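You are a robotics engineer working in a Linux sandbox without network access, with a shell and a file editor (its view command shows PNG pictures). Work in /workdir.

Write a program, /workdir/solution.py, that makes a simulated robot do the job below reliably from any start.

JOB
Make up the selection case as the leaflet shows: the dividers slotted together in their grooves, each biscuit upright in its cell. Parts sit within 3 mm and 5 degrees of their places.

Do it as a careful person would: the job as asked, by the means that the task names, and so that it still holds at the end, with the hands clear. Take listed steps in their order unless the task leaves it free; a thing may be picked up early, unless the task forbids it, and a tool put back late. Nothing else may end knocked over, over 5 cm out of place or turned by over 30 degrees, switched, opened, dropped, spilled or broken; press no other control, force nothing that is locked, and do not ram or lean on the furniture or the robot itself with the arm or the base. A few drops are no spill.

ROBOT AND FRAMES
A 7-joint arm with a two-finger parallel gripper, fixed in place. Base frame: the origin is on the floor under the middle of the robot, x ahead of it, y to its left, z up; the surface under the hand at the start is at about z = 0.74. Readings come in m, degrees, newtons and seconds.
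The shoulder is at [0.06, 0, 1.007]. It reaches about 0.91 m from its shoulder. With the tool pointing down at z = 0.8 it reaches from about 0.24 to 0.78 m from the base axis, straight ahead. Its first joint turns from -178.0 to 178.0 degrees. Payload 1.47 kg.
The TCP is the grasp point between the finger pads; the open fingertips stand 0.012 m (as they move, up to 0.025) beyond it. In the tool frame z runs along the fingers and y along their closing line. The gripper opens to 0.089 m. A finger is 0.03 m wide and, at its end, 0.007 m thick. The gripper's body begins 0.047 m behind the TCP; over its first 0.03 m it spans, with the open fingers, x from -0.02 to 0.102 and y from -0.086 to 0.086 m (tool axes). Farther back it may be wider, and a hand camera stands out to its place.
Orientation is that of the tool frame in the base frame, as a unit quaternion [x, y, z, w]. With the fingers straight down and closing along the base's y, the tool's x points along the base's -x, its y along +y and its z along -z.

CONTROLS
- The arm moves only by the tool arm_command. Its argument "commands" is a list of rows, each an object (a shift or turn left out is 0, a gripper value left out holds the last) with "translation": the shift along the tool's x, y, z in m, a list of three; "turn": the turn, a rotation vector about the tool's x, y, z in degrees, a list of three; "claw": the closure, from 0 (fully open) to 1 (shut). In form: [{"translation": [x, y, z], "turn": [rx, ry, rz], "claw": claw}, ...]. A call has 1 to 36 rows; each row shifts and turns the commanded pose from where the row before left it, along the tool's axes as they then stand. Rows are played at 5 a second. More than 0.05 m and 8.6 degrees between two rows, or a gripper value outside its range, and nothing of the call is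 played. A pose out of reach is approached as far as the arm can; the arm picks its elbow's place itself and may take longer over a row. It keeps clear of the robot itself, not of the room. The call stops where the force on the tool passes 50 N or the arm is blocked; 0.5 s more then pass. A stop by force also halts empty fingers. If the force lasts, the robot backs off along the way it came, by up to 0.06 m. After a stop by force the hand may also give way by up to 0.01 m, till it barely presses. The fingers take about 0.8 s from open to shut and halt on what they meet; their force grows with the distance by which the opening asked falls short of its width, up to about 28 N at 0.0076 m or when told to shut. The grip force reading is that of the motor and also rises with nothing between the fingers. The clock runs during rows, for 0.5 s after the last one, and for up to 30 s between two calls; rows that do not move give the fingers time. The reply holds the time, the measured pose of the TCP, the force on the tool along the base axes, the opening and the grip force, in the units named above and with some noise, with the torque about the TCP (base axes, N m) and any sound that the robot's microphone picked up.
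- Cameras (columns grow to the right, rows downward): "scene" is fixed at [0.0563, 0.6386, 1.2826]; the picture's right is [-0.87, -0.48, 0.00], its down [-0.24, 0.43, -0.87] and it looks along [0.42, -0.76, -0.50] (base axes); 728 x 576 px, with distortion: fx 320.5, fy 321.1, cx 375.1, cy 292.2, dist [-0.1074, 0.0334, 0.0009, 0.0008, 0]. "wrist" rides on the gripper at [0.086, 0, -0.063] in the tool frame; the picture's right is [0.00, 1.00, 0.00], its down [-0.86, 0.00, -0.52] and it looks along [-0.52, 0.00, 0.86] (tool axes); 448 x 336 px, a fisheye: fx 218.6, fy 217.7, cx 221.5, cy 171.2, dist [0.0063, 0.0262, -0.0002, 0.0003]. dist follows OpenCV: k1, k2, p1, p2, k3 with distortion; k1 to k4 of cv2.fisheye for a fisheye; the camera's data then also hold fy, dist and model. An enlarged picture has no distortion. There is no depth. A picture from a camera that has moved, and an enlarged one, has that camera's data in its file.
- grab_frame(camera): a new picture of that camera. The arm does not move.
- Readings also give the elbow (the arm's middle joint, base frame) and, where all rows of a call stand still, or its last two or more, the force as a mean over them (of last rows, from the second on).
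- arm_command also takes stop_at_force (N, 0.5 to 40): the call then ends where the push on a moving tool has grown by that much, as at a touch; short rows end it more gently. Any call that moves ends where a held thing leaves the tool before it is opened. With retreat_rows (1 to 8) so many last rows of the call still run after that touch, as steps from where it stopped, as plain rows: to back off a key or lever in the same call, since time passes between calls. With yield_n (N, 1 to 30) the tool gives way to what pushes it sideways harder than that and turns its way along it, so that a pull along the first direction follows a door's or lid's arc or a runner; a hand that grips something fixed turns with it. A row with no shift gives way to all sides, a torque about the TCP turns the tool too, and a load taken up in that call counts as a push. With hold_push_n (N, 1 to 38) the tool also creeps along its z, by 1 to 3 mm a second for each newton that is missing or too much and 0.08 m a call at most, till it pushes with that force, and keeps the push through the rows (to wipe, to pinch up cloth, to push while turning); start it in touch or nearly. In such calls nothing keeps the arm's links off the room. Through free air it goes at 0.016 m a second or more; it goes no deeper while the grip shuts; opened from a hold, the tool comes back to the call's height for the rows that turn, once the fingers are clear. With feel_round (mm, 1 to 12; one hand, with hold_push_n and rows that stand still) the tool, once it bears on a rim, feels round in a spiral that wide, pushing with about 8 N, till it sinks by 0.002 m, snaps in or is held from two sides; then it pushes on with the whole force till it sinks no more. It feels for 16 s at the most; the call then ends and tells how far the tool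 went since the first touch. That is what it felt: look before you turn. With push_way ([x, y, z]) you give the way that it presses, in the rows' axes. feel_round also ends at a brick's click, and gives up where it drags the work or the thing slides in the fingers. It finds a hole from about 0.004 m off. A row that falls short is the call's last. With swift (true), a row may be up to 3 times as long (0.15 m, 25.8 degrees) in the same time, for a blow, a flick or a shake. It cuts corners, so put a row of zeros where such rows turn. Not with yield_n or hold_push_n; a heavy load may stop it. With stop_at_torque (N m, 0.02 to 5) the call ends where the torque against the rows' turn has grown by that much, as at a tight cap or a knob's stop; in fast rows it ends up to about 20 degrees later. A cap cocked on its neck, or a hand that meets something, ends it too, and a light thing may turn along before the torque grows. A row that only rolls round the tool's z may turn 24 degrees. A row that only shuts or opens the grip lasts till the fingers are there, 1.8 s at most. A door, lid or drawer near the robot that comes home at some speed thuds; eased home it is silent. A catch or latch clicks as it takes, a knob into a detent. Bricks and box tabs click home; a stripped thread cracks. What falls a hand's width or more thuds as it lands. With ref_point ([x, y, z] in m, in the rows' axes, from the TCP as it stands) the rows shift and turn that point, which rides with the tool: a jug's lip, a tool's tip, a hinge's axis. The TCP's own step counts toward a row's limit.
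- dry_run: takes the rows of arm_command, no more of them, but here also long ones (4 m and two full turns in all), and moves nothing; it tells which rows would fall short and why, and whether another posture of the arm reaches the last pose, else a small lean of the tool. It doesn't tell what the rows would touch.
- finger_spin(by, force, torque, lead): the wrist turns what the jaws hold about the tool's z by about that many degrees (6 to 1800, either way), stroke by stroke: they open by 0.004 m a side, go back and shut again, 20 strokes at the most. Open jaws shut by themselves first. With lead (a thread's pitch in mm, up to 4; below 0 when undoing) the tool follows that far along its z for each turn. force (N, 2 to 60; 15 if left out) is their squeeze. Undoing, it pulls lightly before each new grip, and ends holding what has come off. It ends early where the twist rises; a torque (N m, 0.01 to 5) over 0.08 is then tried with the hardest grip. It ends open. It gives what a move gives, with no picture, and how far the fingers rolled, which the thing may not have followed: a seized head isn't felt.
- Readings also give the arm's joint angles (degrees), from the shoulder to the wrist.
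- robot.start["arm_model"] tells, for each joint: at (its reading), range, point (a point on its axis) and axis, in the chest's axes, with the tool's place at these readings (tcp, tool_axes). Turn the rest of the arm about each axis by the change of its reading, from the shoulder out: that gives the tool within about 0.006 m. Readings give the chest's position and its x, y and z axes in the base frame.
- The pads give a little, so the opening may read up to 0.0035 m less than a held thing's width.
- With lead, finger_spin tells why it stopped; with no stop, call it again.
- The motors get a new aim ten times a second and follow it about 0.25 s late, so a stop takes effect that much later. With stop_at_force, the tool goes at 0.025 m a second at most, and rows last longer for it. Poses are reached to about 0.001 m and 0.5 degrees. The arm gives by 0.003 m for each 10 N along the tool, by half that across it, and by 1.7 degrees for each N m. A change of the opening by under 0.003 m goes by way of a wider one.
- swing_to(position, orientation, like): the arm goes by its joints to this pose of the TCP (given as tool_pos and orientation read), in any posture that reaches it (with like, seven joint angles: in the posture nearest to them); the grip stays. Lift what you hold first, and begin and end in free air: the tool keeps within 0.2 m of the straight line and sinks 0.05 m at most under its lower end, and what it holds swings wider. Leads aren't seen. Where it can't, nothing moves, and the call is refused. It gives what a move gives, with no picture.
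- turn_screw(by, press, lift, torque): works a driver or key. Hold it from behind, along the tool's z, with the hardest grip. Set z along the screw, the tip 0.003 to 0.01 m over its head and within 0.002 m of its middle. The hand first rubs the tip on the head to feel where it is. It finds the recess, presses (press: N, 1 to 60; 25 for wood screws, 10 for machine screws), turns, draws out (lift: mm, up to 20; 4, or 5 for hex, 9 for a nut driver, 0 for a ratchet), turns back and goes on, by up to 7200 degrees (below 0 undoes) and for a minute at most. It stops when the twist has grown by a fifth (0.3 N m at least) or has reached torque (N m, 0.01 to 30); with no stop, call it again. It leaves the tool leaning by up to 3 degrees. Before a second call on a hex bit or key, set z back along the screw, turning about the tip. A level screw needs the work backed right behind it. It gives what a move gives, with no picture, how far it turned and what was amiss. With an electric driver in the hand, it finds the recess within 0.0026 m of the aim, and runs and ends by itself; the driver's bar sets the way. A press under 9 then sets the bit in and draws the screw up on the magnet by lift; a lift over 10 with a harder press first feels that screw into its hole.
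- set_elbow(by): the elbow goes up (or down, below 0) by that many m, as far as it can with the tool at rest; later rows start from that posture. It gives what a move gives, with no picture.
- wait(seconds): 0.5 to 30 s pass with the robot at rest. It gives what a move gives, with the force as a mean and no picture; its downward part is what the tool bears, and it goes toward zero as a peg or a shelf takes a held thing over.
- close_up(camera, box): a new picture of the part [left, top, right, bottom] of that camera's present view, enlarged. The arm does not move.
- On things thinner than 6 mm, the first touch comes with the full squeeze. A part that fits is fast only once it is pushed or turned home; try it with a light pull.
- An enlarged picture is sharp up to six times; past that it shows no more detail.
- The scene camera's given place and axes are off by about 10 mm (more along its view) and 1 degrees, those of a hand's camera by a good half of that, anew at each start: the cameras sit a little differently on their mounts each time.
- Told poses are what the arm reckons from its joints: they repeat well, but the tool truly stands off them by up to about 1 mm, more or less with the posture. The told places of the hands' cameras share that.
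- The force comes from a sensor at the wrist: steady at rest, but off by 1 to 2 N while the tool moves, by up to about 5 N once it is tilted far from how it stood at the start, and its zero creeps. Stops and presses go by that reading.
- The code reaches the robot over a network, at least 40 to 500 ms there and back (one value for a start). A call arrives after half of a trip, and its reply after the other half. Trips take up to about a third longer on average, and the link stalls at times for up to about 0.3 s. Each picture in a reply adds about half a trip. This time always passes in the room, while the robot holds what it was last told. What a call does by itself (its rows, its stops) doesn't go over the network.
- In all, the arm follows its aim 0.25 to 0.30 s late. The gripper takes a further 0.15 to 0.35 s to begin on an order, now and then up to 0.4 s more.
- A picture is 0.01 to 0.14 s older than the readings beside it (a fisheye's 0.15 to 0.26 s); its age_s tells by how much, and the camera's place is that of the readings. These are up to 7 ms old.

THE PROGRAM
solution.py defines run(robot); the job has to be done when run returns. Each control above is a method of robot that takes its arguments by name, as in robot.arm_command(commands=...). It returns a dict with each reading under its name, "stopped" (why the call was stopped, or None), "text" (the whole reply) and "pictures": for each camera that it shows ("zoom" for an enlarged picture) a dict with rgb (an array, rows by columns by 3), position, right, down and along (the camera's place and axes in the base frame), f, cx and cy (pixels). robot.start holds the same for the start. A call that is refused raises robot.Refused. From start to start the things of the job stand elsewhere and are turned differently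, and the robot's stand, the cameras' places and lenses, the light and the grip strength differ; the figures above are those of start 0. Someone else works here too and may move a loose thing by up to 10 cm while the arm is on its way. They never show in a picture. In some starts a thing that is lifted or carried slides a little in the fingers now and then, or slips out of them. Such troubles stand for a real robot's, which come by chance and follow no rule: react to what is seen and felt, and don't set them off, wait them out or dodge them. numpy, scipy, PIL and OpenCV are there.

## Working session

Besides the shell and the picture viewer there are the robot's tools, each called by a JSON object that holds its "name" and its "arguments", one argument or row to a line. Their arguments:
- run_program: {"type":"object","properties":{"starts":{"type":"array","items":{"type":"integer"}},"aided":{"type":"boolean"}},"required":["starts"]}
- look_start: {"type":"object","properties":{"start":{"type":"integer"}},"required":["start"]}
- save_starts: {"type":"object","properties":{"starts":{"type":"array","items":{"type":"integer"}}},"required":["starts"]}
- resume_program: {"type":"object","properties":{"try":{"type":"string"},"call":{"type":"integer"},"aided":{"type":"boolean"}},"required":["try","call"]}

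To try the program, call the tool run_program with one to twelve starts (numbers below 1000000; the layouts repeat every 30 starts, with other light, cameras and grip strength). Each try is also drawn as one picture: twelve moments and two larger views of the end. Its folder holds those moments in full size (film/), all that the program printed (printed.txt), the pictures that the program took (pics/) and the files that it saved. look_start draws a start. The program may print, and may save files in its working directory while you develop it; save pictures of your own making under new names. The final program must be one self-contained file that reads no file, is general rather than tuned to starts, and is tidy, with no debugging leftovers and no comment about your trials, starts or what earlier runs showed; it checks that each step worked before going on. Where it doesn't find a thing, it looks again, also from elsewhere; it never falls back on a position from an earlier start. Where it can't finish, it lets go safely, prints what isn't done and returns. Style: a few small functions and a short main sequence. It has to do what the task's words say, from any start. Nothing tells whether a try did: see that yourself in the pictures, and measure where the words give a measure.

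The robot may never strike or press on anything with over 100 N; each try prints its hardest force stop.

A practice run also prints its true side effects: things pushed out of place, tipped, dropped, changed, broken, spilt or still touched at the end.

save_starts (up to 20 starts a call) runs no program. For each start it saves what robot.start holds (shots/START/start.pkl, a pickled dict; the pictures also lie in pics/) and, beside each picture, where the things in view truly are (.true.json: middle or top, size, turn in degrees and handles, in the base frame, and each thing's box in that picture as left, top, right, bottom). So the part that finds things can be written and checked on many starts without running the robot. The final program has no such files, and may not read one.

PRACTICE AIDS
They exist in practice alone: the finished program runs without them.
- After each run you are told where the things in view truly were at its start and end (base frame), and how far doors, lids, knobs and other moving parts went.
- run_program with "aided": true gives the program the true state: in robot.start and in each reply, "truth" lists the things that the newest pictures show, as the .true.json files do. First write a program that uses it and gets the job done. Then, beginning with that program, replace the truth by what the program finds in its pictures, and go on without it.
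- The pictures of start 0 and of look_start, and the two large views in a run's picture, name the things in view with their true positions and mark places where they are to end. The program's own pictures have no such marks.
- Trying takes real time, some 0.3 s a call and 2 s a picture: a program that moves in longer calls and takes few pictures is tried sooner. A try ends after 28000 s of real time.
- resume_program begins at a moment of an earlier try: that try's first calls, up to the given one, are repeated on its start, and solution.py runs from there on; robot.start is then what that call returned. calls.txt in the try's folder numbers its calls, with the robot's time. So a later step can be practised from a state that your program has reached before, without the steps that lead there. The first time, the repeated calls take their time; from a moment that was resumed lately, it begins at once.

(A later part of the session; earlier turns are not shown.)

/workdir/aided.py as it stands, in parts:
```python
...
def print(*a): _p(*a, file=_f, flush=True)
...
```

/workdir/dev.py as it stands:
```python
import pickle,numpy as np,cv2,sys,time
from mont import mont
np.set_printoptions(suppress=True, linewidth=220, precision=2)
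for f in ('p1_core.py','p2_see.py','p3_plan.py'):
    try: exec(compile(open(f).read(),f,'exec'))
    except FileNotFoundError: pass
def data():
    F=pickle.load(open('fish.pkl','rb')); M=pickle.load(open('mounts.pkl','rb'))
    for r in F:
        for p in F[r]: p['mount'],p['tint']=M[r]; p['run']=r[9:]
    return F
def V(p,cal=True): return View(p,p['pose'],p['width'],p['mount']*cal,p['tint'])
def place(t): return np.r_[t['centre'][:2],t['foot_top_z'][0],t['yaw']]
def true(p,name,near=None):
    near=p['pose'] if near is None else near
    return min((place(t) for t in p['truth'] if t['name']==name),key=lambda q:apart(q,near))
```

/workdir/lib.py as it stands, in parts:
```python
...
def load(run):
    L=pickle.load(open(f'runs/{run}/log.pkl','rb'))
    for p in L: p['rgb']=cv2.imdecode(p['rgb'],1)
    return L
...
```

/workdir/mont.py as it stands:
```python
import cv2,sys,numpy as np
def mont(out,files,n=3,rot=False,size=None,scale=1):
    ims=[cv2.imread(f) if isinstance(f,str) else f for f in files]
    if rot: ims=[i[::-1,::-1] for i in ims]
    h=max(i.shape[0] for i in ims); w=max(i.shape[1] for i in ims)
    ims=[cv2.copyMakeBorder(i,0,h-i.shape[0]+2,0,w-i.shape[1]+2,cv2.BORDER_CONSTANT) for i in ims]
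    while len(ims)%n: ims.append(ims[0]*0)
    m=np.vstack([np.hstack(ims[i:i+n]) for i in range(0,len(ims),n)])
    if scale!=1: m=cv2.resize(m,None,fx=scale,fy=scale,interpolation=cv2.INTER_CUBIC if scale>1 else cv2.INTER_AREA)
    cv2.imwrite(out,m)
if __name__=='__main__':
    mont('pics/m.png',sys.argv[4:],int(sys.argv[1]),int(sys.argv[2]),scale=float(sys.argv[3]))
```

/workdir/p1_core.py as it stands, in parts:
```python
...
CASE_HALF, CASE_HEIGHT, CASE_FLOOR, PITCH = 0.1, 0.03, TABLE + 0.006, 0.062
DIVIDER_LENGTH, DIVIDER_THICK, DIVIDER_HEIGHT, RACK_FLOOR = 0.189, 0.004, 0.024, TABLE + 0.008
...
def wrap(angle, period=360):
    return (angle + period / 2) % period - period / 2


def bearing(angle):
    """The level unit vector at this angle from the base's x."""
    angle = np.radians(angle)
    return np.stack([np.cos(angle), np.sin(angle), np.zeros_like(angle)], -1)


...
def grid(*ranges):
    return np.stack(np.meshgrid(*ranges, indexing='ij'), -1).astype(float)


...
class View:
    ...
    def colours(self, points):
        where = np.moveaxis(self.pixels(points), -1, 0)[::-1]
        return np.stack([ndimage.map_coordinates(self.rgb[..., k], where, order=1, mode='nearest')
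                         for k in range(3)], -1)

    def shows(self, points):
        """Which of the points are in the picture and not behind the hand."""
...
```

```bash
cd /workdir && cat > p2_see.py <<'E'


def warmth(rgb):
    return rgb[..., 0] - rgb[..., 2]


def tone(kind, rgb):
    """A measure that is higher on this kind of divider than on the table and on wood."""
    if kind == 'cream':
        return np.sqrt(np.maximum(2 * rgb[..., 1] - rgb[..., 0], 0) + 10)
    return -np.sqrt(rgb.max(-1) + 10)


# ---------------------------------------------------------------- measuring by outlines

# height and radius of each biscuit's upper edge and of its topping
BISCUIT_TOPS = {'lemon': ((0.027, 0.0175), (0.027, 0.0175)), 'jam': ((0.025, 0.0187), (0.026, 0.013)),
                'chocolate': ((0.024, 0.0193), (0.025, 0.016)), 'pistachio': ((0.0245, 0.0187), (0.0245, 0.0187)),
                'gem': ((0.02, 0.0193), (0.021, 0.0165))}
PAPER_CUP = ((0.0, 0.017), (0.0165, 0.02))
DIVIDERS = ('cream', 'black')


def rectangle(length, width, yaw, counts):
    """Points along the sides of a level rectangle about the origin, and their outward normals."""
    points, normals = [], []
    for side in range(4):
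        out, half, count = bearing(yaw + 90 * side), np.roll([length, width], side) / 2, counts[side % 2]
        along = (np.arange(count) - (count - 1) / 2) * 2 * (half[1] - 0.001) / count
        points.append(half[0] * out + np.outer(along, np.cross(Z, out)))
        normals.append(np.tile(out, (count, 1)))
    return np.concatenate(points), np.concatenate(normals)


def outline(kind, yaw, eye):
    """The edges of a thing that stands at the origin as they show from the eye: points and outward normals."""
    if kind == 'case':
        points, normals = rectangle(2 * CASE_HALF, 2 * CASE_HALF, yaw, (24, 24))
        return points + CASE_HEIGHT * Z, normals
    if kind in DIVIDERS:
        points, normals = rectangle(DIVIDER_LENGTH - 0.001, DIVIDER_THICK, yaw, (12, 40))
        return points + DIVIDER_HEIGHT * Z, normals
    edge, topping = BISCUIT_TOPS[kind]
    normals = bearing(np.arange(0, 360, 12))
    rings = np.array([radius * normals + height * Z for height, radius in (*PAPER_CUP, edge, topping)])
    outermost = (((rings - eye) * normals).sum(-1) / (eye[2] - rings[..., 2])).argmax(0)
    return np.r_[rings[outermost, np.arange(len(normals))], rings[-1]], np.r_[normals, normals]


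def contrast(kind, inner, outer):
    """How much two colours look like the two sides of this thing's edge, at most 1."""
    if kind == 'case':
        step = (warmth(inner) - warmth(outer)) / 25
    elif kind in DIVIDERS:
        step = (tone(kind, inner) - tone(kind, outer)) / 1.5
    else:
        step = np.linalg.norm(np.sqrt(inner + 10) - np.sqrt(outer + 10), axis=-1) / 3
    return step / (1 + np.abs(step))


def agreement(kind, place, changes, view, gap):
    """The contrast across each visible point of the outline, for each of the changes to the place."""
    points, normals = outline(kind, place[3], view.eye - place[:3])
    shown = view.shows(place[:3] + points)
    turns = Rotation.from_euler('z', -changes[:, 3:], degrees=True).as_matrix()
    sides = [(points + side * normals)[shown] @ turns + (place + changes)[:, None, :3] for side in (-gap, gap)]
    return contrast(kind, *map(view.colours, sides))


def measure(kind, guess, views, free_height=False):
    """The place near the guess where the thing's outline fits the views best, and how well it fits."""
    freedom = np.array([1, 1, free_height, 0 if kind in BISCUIT_TOPS else 570])
    place = np.array(guess, float)
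    for gap, step, count in ((0.002, 0.002, 4), (0.0013, 0.001, 3), (0.0008, 0.0005, 2), (0.0008, 0.0002, 2)):
        steps = step * np.arange(-count, count + 1)
        changes = grid(*(steps * scale if scale else [0] for scale in freedom)).reshape(-1, 4)
        scores = np.concatenate([agreement(kind, place, changes, view, gap) for view in views], 1)
        if scores.shape[1] < 20:
            return place, 0.0
        place += changes[scores.mean(1).argmax()]
    return place, scores.mean(1).max()
E
cat > t_fit.py <<'E'
from dev import *
F=data(); rng=np.random.default_rng(0)
N={'selection case':'case','cream divider':'cream','black divider':'black','lemon round':'lemon','jam drop':'jam','chocolate cup':'chocolate','pistachio macaron':'pistachio','iced gem':'gem'}
R={}
def rec(key,p,name,t,off,**k):
    g=t+np.r_[rng.uniform(-.004,.004,2),0,rng.uniform(-2,2)]; q,s=measure(N[name],g,[V(p)],**k); d=(q-t)*[1e3,1e3,1e3,1]-off; h=bearing(p['pose'][3])
    bad=measure(N[name],g+np.r_[0.02*np.cross(Z,h)+0.03*h,0],[V(p)])[1] if rng.random()<.3 else 0
    R.setdefault(key,[]).append([d[:3]@h,d[:3]@np.cross(Z,h),d[2],d[3]*(N[name] not in BISCUIT_TOPS),s,bad,int(p['run']),p['pose'][4]]); return d
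for r in F:
    off=np.median([rec('case',p,'selection case',true(p,'selection case'),0) for p in F[r] if p['tag'].startswith('carry ')],0)
    for p in F[r]:
        if p['tag'].startswith('carry '): rec('case-off',p,'selection case',true(p,'selection case'),off)
        if p['tag'].startswith('hover '):
            n=p['tag'][6:]; rec(n,p,n,true(p,n),off*[1,1,0,0])
        if p['tag']=='end':
            for t in p['truth']:
                if t['name'] in N and abs(t['foot_top_z'][0]-.746)<.001: rec('end '+t['name'],p,t['name'],place(t),off*[1,1,0,0])
for k,v in R.items():
    v=np.array(v); print(k,len(v),'mean',v[:,:4].mean(0),'sd',v[:,:4].std(0),'score',np.percentile(v[:,4],[0,5,50]),'bad',v[:,5].max().round(2))
    for a in v[np.abs(v[:,:2]).max(1)>1.6][:5]: print('    ',a)
E
time python3 t_fit.py
```

```text
case 241 mean [-0.42 -0.06  0.    0.07] sd [0.74 0.61 0.   0.29] score [0.   0.36 0.51] bad 0.22
     [-1.88 -0.61  0.   -0.76  0.42  0.1   3.    0.09]
     [-1.14 -1.87  0.    0.77  0.3   0.   34.   -0.08]
     [-1.9  -0.26  0.    0.26  0.4   0.05  6.    0.08]
     [-2.04 -0.23  0.   -0.11  0.43  0.   10.    0.07]
     [-2.05  0.57  0.   -0.59  0.37  0.   10.   -0.07]
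cream divider 38 mean [-0.65 -0.08  0.   -0.01] sd [0.52 0.61 0.   0.29] score [0.5  0.53 0.6 ] bad 0.17
     [-1.74  0.41  0.    0.34  0.64  0.11  1.    0.01]
     [-0.22 -1.77  0.   -0.42  0.62  0.    8.   -0.09]
     [-0.1  -1.76  0.   -0.32  0.64  0.    8.    0.32]
     [-1.9  -0.29  0.    0.31  0.62  0.   15.   -0.07]
case-off 241 mean [-0.07 -0.07  0.   -0.02] sd [0.4  0.42 0.   0.24] score [0.   0.36 0.51] bad 0.23
     [ 0.24 -3.71  0.    0.61  0.    0.   18.    4.13]
black divider 38 mean [-1.07 -0.33  0.   -0.32] sd [2.41 1.21 0.   0.81] score [0.27 0.31 0.42] bad 0.23
     [-6.66 -2.2   0.   -1.59  0.27  0.    1.   10.02]
     [-7.31 -1.76  0.   -1.57  0.28  0.03  1.   15.  ]
     [ 1.1  -3.09  0.   -1.81  0.35  0.08  8.   19.97]
     [-2.5   1.12  0.    0.97  0.36  0.   10.    0.16]
     [-0.34 -2.24  0.   -1.72  0.36  0.   11.    4.8 ]
lemon round 23 mean [ 0.55 -0.04  0.    0.  ] sd [0.57 0.55 0.   0.  ] score [0.35 0.35 0.4 ] bad 0.18
jam drop 39 mean [-0.18  0.05  0.    0.  ] sd [0.49 0.63 0.   0.  ] score [0.37 0.38 0.45] bad 0.2
chocolate cup 39 mean [0.34 0.15 0.   0.  ] sd [0.55 0.54 0.   0.  ] score [0.38 0.41 0.45] bad 0.19
pistachio macaron 40 mean [0.69 0.12 0.   0.  ] sd [0.54 0.54 0.   0.  ] score [0.28 0.3  0.36] bad 0.16
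     [ 1.91  0.47  0.   -0.    0.34  0.    2.    0.08]
iced gem 43 mean [-0.52 -0.3   0.    0.  ] sd [1.   0.85 0.   0.  ] score [0.21 0.22 0.25] bad 0.15
     [-4.1   0.04  0.    0.    0.22  0.    6.    0.  ]
     [ 0.28 -1.68  0.   -0.    0.24  0.11  8.    0.24]
     [-1.16 -2.2   0.   -0.    0.34  0.    8.   15.13]
     [ 1.72  0.39  0.   -0.    0.21  0.    9.    0.16]
     [-1.86 -1.44  0.    0.    0.32  0.   11.   44.83]
end cream divider 37 mean [-0.19  0.01  0.   -0.04] sd [0.43 0.39 0.   0.15] score [0.54 0.57 0.65] bad 0.16
end black divider 37 mean [ 3.   -0.27  0.   -0.13] sd [0.73 2.29 0.   0.45] score [0.26 0.27 0.35] bad 0.11
     [ 3.75 -0.42  0.   -0.22  0.45  0.    0.   15.44]
     [ 3.24 -2.1   0.   -0.53  0.29  0.    0.   15.44]
     [ 2.9   0.34  0.   -0.21  0.42  0.    1.   14.86]
     [ 4.33  2.38  0.    0.75  0.29  0.09  1.   14.86]
     [ 2.94 -0.8   0.   -0.29  0.42  0.    2.   15.03]
end iced gem 37 mean [-1.06  1.19  0.    0.  ] sd [1.36 1.72 0.   0.  ] score [0.26 0.29 0.32] bad 0.29
     [ 0.92  2.43  0.   -0.    0.32  0.    0.   15.44]
     [-3.14  0.18  0.   -0.    0.3   0.    1.   14.86]
     [ 0.09  3.28  0.    0.    0.32  0.    1.   14.86]
     [-2.03  0.93  0.    0.    0.34  0.26  2.   15.03]
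     [-1.48  2.36  0.    0.    0.36  0.    2.   15.03]
end chocolate cup 38 mean [-0.3   0.53  0.    0.  ] sd [1.51 1.92 0.   0.  ] score [0.24 0.28 0.38] bad 0.34
     [-7.15 10.93  0.    0.    0.29  0.    3.   15.19]
     [-3.77 -1.83  0.    0.    0.28  0.    9.   14.87]
     [-0.05  2.28  0.   -0.    0.34  0.    9.   14.87]
     [-1.39 -1.84  0.   -0.    0.28  0.23 10.   15.03]
     [-3.33  3.09  0.   -0.    0.36  0.28 14.   15.37]
end pistachio macaron 36 mean [-0.49  0.56  0.    0.  ] sd [0.66 0.64 0.   0.  ] score [0.   0.38 0.44] bad 0.29
     [-1.36  1.94  0.   -0.    0.46  0.    9.   14.87]
     [-0.94  2.05  0.    0.    0.38  0.   18.   14.87]
     [-2.25 -1.88  0.   -0.    0.    0.   18.   14.87]
end jam drop 36 mean [-0.21  0.69  0.    0.  ] sd [0.76 0.49 0.   0.  ] score [0.36 0.38 0.43] bad 0.33
     [-0.26  1.66  0.   -0.    0.42  0.32 34.   14.87]
     [-0.17  1.66  0.   -0.    0.41  0.    6.   14.95]
     [-1.6   1.15  0.   -0.    0.4   0.    9.   14.87]
     [-1.7   0.88  0.    0.    0.44  0.   11.   15.11]
     [-1.96  0.09  0.    0.    0.47  0.32 11.   15.11]
end lemon round 19 mean [-0.48  0.46  0.    0.  ] sd [0.61 0.52 0.   0.  ] score [0.41 0.42 0.48] bad 0.31
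real	0m34.148s
user	0m31.404s
sys	0m2.701s
```

```bash
cd /workdir && cat >> dev.py <<'E'
N={'selection case':'case','cream divider':'cream','black divider':'black','lemon round':'lemon','jam drop':'jam','chocolate cup':'chocolate','pistachio macaron':'pistachio','iced gem':'gem'}
E
cat > t_bis.py <<'E'
import dev
from dev import *
F=data(); rng=np.random.default_rng(0); S={}
for r in F:
    off=np.median([measure('case',true(p,'selection case'),[V(p)])[0]-true(p,'selection case') for p in F[r] if p['tag'].startswith('carry ')],0)*[1,1,0,0]
    for p in F[r]:
        v=V(p); p['off']=off
        for t in p['truth']:
            if N.get(t['name']) in BISCUIT_TOPS and t['tilt']==0 and t['foot_top_z'][0]<.747:
                q=place(t)+off; e=v.eye-q[:3]; ang=np.degrees(np.arctan2(np.hypot(*e[:2]),e[2]))
                if e[2]<.2 and v.shows(q[:3]+outline(N[t['name']],0,e)[0]).all() and ang<36 and not(p['tag'][:5]=='carry' and (e@bearing(p['pose'][3])>0.04)):
                    S.setdefault((N[t['name']],'case' if abs(q[2]-.746)<.001 else 'table','nadir' if ang<19 else 'obl'),[]).append((p,q))
S={k:v[:25] for k,v in S.items()}
pickle.dump(S,open('bis.pkl','wb')); pickle.dump({r:F[r][0]['off'] for r in F},open('off.pkl','wb'))
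o=[]
for k in sorted(S):
    if k[2]=='nadir':
        for p,q in (S[k]*14)[:14]:
            s=np.linspace(.03,-.03,120); G=grid(s,s,[0])[:,:,0]; o.append(np.clip(V(p).colours(q[:3]+0.022*Z+G)*1.2,0,255).astype('uint8')[...,::-1])
mont('pics/m.png',o,14); print({k:len(v) for k,v in S.items()})
E
rm pics/m.png; time python3 t_bis.py
```

```text
{('lemon', 'table', 'nadir'): 6, ('gem', 'table', 'obl'): 25, ('lemon', 'table', 'obl'): 20, ('jam', 'table', 'obl'): 25, ('lemon', 'case', 'nadir'): 20, ('pistachio', 'table', 'obl'): 25, ('chocolate', 'table', 'obl'): 25, ('jam', 'case', 'obl'): 25, ('chocolate', 'case', 'nadir'): 25, ('lemon', 'case', 'obl'): 25, ('jam', 'table', 'nadir'): 7, ('pistachio', 'table', 'nadir'): 10, ('chocolate', 'table', 'nadir'): 3, ('chocolate', 'case', 'obl'): 2, ('pistachio', 'case', 'obl'): 2, ('gem', 'case', 'obl'): 2, ('gem', 'table', 'nadir'): 11, ('jam', 'case', 'nadir'): 5}
real	0m8.818s
user	0m8.718s
sys	0m0.284s
```

View /workdir/pics/m.png

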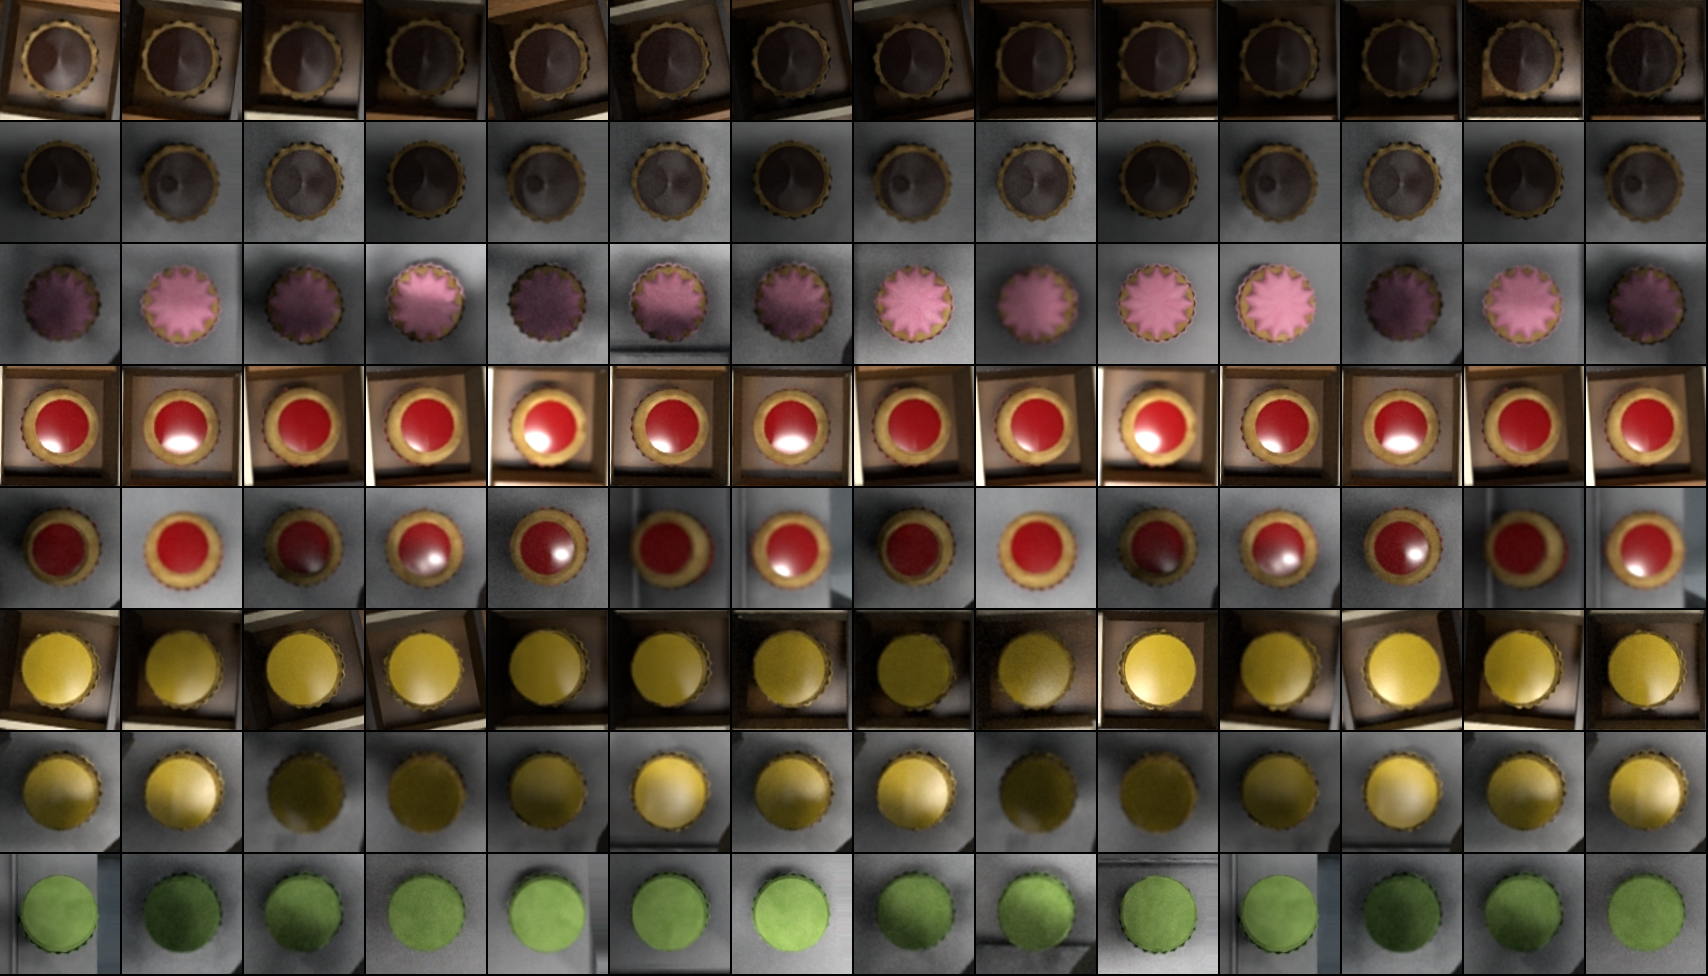

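```bash
cd /workdir && cat > t_bis2.py <<'E'
import dev
from dev import *
S=pickle.load(open('bis.pkl','rb')); F=data(); OFF=pickle.load(open('off.pkl','rb'))
for r in F:
    p=F[r][-1]
    for t in p['truth']:
        if N.get(t['name']) in BISCUIT_TOPS and abs(t['foot_top_z'][0]-.746)<.001 and t['tilt']==0 and V(p).shows(place(t)[:3]+.02*bearing(np.arange(0,360,45))).all(): S.setdefault((N[t['name']],'end',''),[]).append((p,place(t)+OFF[r]))
W={'lemon':(.5,.5,-1),'pistachio':(-.5,1.5,-.8),'gem':(.8,-2,1.2),'jam':(.3,-1.3,.8),'chocolate':(-.8,-.8,1.2)}
o0,c0=dev.outline,dev.contrast
def oT(k,y,e):
    n=bearing(np.arange(0,360,7.2)); h,r=BISCUIT_TOPS[k][1]; return r*n+h*Z,n
def cS(k,a,b):
    s=(np.sqrt(a+10)-np.sqrt(b+10))@W[k]/2; return s/(1+abs(s))
def run(S,k):
    rng=np.random.default_rng(0); o=[]
    for p,q in S[k]:
        g=q+np.r_[rng.uniform(-.004,.004,2),0,0]; v=V(p); m,s=measure(k[0],g,[v]); h=(v.eye-q[:3])*[1,1,0]; h/=np.linalg.norm(h); d=(m-q)[:3]*1e3
        bad=measure(k[0],g+np.r_[0.031*bearing(rng.uniform(0,360)),0],[v])[1]
        o.append([d@h,d@np.cross(Z,h),s,bad])
    o=np.array(o); return '%5.2f %5.2f sd %.2f %.2f mx %.1f s %.2f %.2f bad %.2f'%(*o[:,:2].mean(0),*o[:,:2].std(0),np.hypot(*o[:,:2].T).max(),o[:,2].min(),np.median(o[:,2]),o[:,3].max())
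if __name__=='__main__':
  for k in sorted(S):
    if len(S[k])<3: continue
    dev.outline,dev.contrast=o0,c0; a=run(S,k)
    dev.outline,dev.contrast=oT,cS; print('%-22s'%' '.join(k),a,'|',run(S,k))
  # best (h,r) per kind
  for kind in W:
    G=grid(np.arange(.018,.029,.0005),np.arange(.012,.0205,.00025)).reshape(-1,2); n=bearing(np.arange(0,360,7.2)); sc=0
    for k in S:
        if k[0]==kind and k[1]!='end':
            for p,q in S[k]:
                v=V(p); sc=sc+cS(kind,*[v.colours(q[:3]+G[:,None,:1]*Z+(G[:,None,1:]+g)*n) for g in(-.001,.001)]).mean(1)
    print(kind,G[sc.argmax()]*1e3)
E
time python3 t_bis2.py
```

```text
chocolate case nadir   -0.05  0.28 sd 0.58 0.85 mx 4.5 s 0.33 0.48 bad 0.31 |  0.02  0.25 sd 0.37 0.47 mx 1.0 s 0.41 0.49 bad 0.16
chocolate end           0.17  0.59 sd 1.66 2.39 mx 16.8 s 0.24 0.38 bad 0.33 |  0.25  0.15 sd 0.53 0.48 mx 1.4 s 0.12 0.33 bad 0.17
chocolate table nadir  -0.21  0.55 sd 0.47 0.30 mx 1.1 s 0.40 0.43 bad 0.16 | -0.42  0.54 sd 0.50 0.47 mx 1.3 s 0.45 0.47 bad 0.10
chocolate table obl     0.38  0.25 sd 0.52 0.61 mx 1.8 s 0.41 0.45 bad 0.24 |  0.58  0.18 sd 0.41 0.62 mx 1.6 s 0.38 0.44 bad 0.12
gem end                -2.25  0.57 sd 0.75 1.16 mx 4.0 s 0.26 0.32 bad 0.31 | -0.72 -0.04 sd 0.59 0.55 mx 2.8 s 0.20 0.31 bad 0.09
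gem table nadir        -0.30 -0.19 sd 1.51 0.82 mx 4.1 s 0.25 0.33 bad 0.20 | -0.38 -0.11 sd 0.39 0.39 mx 1.0 s 0.30 0.37 bad 0.08
gem table obl          -0.47 -0.08 sd 0.75 0.60 mx 3.2 s 0.22 0.27 bad 0.24 | -1.02  0.20 sd 0.45 0.45 mx 1.8 s 0.32 0.36 bad 0.09
jam case nadir          0.19  0.10 sd 0.53 0.22 mx 1.0 s 0.48 0.53 bad 0.33 |  0.07  0.07 sd 0.54 0.63 mx 1.2 s 0.52 0.54 bad 0.14
jam case obl           -0.30  0.04 sd 0.42 0.43 mx 1.1 s 0.42 0.52 bad 0.35 | -0.39  0.00 sd 0.52 0.42 mx 1.4 s 0.43 0.51 bad 0.14
jam end                -0.07  0.58 sd 0.74 0.65 mx 2.0 s 0.36 0.43 bad 0.35 | -0.15  0.69 sd 0.86 0.72 mx 2.4 s 0.30 0.39 bad 0.13
jam table nadir         0.45  0.17 sd 0.37 0.61 mx 1.3 s 0.38 0.44 bad 0.15 |  0.33  0.22 sd 0.61 0.77 mx 1.9 s 0.40 0.46 bad 0.08
jam table obl          -0.16  0.19 sd 0.40 0.68 mx 1.6 s 0.41 0.46 bad 0.22 | -0.65  0.16 sd 0.44 0.69 mx 1.8 s 0.42 0.48 bad 0.07
lemon case nadir       -0.10  0.39 sd 0.46 0.53 mx 1.5 s 0.46 0.56 bad 0.34 |  0.53  0.11 sd 0.40 0.51 mx 1.6 s 0.35 0.42 bad 0.10
lemon case obl          0.07  0.06 sd 0.43 0.47 mx 1.2 s 0.42 0.52 bad 0.36 |  0.89 -0.05 sd 0.57 0.48 mx 2.1 s 0.37 0.45 bad 0.13
lemon end              -0.41  0.51 sd 0.58 0.52 mx 1.7 s 0.41 0.48 bad 0.32 |  0.80  0.61 sd 1.62 0.84 mx 3.6 s 0.27 0.31 bad 0.11
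lemon table nadir      -0.20 -0.04 sd 0.52 0.55 mx 1.3 s 0.35 0.43 bad 0.21 |  0.30 -0.24 sd 0.74 0.57 mx 1.6 s 0.35 0.37 bad 0.07
lemon table obl         0.69  0.02 sd 0.41 0.55 mx 1.5 s 0.35 0.40 bad 0.19 |  1.18  0.03 sd 0.45 0.64 mx 2.2 s 0.41 0.48 bad 0.20
pistachio end          -0.33  0.28 sd 0.79 0.59 mx 2.3 s 0.38 0.45 bad 0.32 | -0.33  0.23 sd 1.04 0.56 mx 2.8 s 0.24 0.33 bad 0.09
pistachio table nadir   0.50  0.21 sd 0.35 0.45 mx 1.4 s 0.36 0.41 bad 0.21 |  0.98  0.27 sd 0.39 0.28 mx 1.7 s 0.33 0.45 bad 0.06
pistachio table obl     0.68  0.09 sd 0.42 0.59 mx 1.9 s 0.29 0.35 bad 0.24 |  0.83  0.04 sd 0.54 0.56 mx 2.2 s 0.27 0.31 bad 0.08
lemon [25.5 18. ]
pistachio [23.   19.25]
gem [22.5  16.25]
jam [27.  12.5]
chocolate [24.5 16. ]
real	0m11.460s
user	0m11.404s
sys	0m0.260s
```

```bash
cd /workdir && rm pics/m.png; python3 - <<'E'
from dev import *
F=data(); OFF=pickle.load(open('off.pkl','rb')); o=[]
for n in ('black divider','cream divider'):
  for r in F:
    for p in [p for p in F[r] if p['tag']=='hover '+n][-1:]:
        q=true(p,n)+OFF[r]; y=p['pose'][3]+wrap(q[3]-p['pose'][3],180); h=bearing(y)
        G=grid(np.r_[np.arange(.11,.05,-.00025),np.arange(.05,-.05,-.002),np.arange(-.05,-.12,-.0005)],np.arange(.011,-.011,-.00025)); im=V(p).colours(q[:3]+.024*Z+G[...,:1]*h+G[...,1:]*np.cross(Z,h))
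        im=(255*np.clip(im/255,0,1)**.7).astype('uint8')[...,::-1].copy(); cv2.line(im,(0,62),(20,62),(0,255,255)); cv2.line(im,(0,379),(20,379),(0,255,255)); cv2.putText(im,'%s l%d'%(p['run'],round(p['pose'][4])),(0,12),0,.4,(0,255,255)); o.append(im)
mont('pics/m.png',o,19)
E
```

```text
(no output)
```

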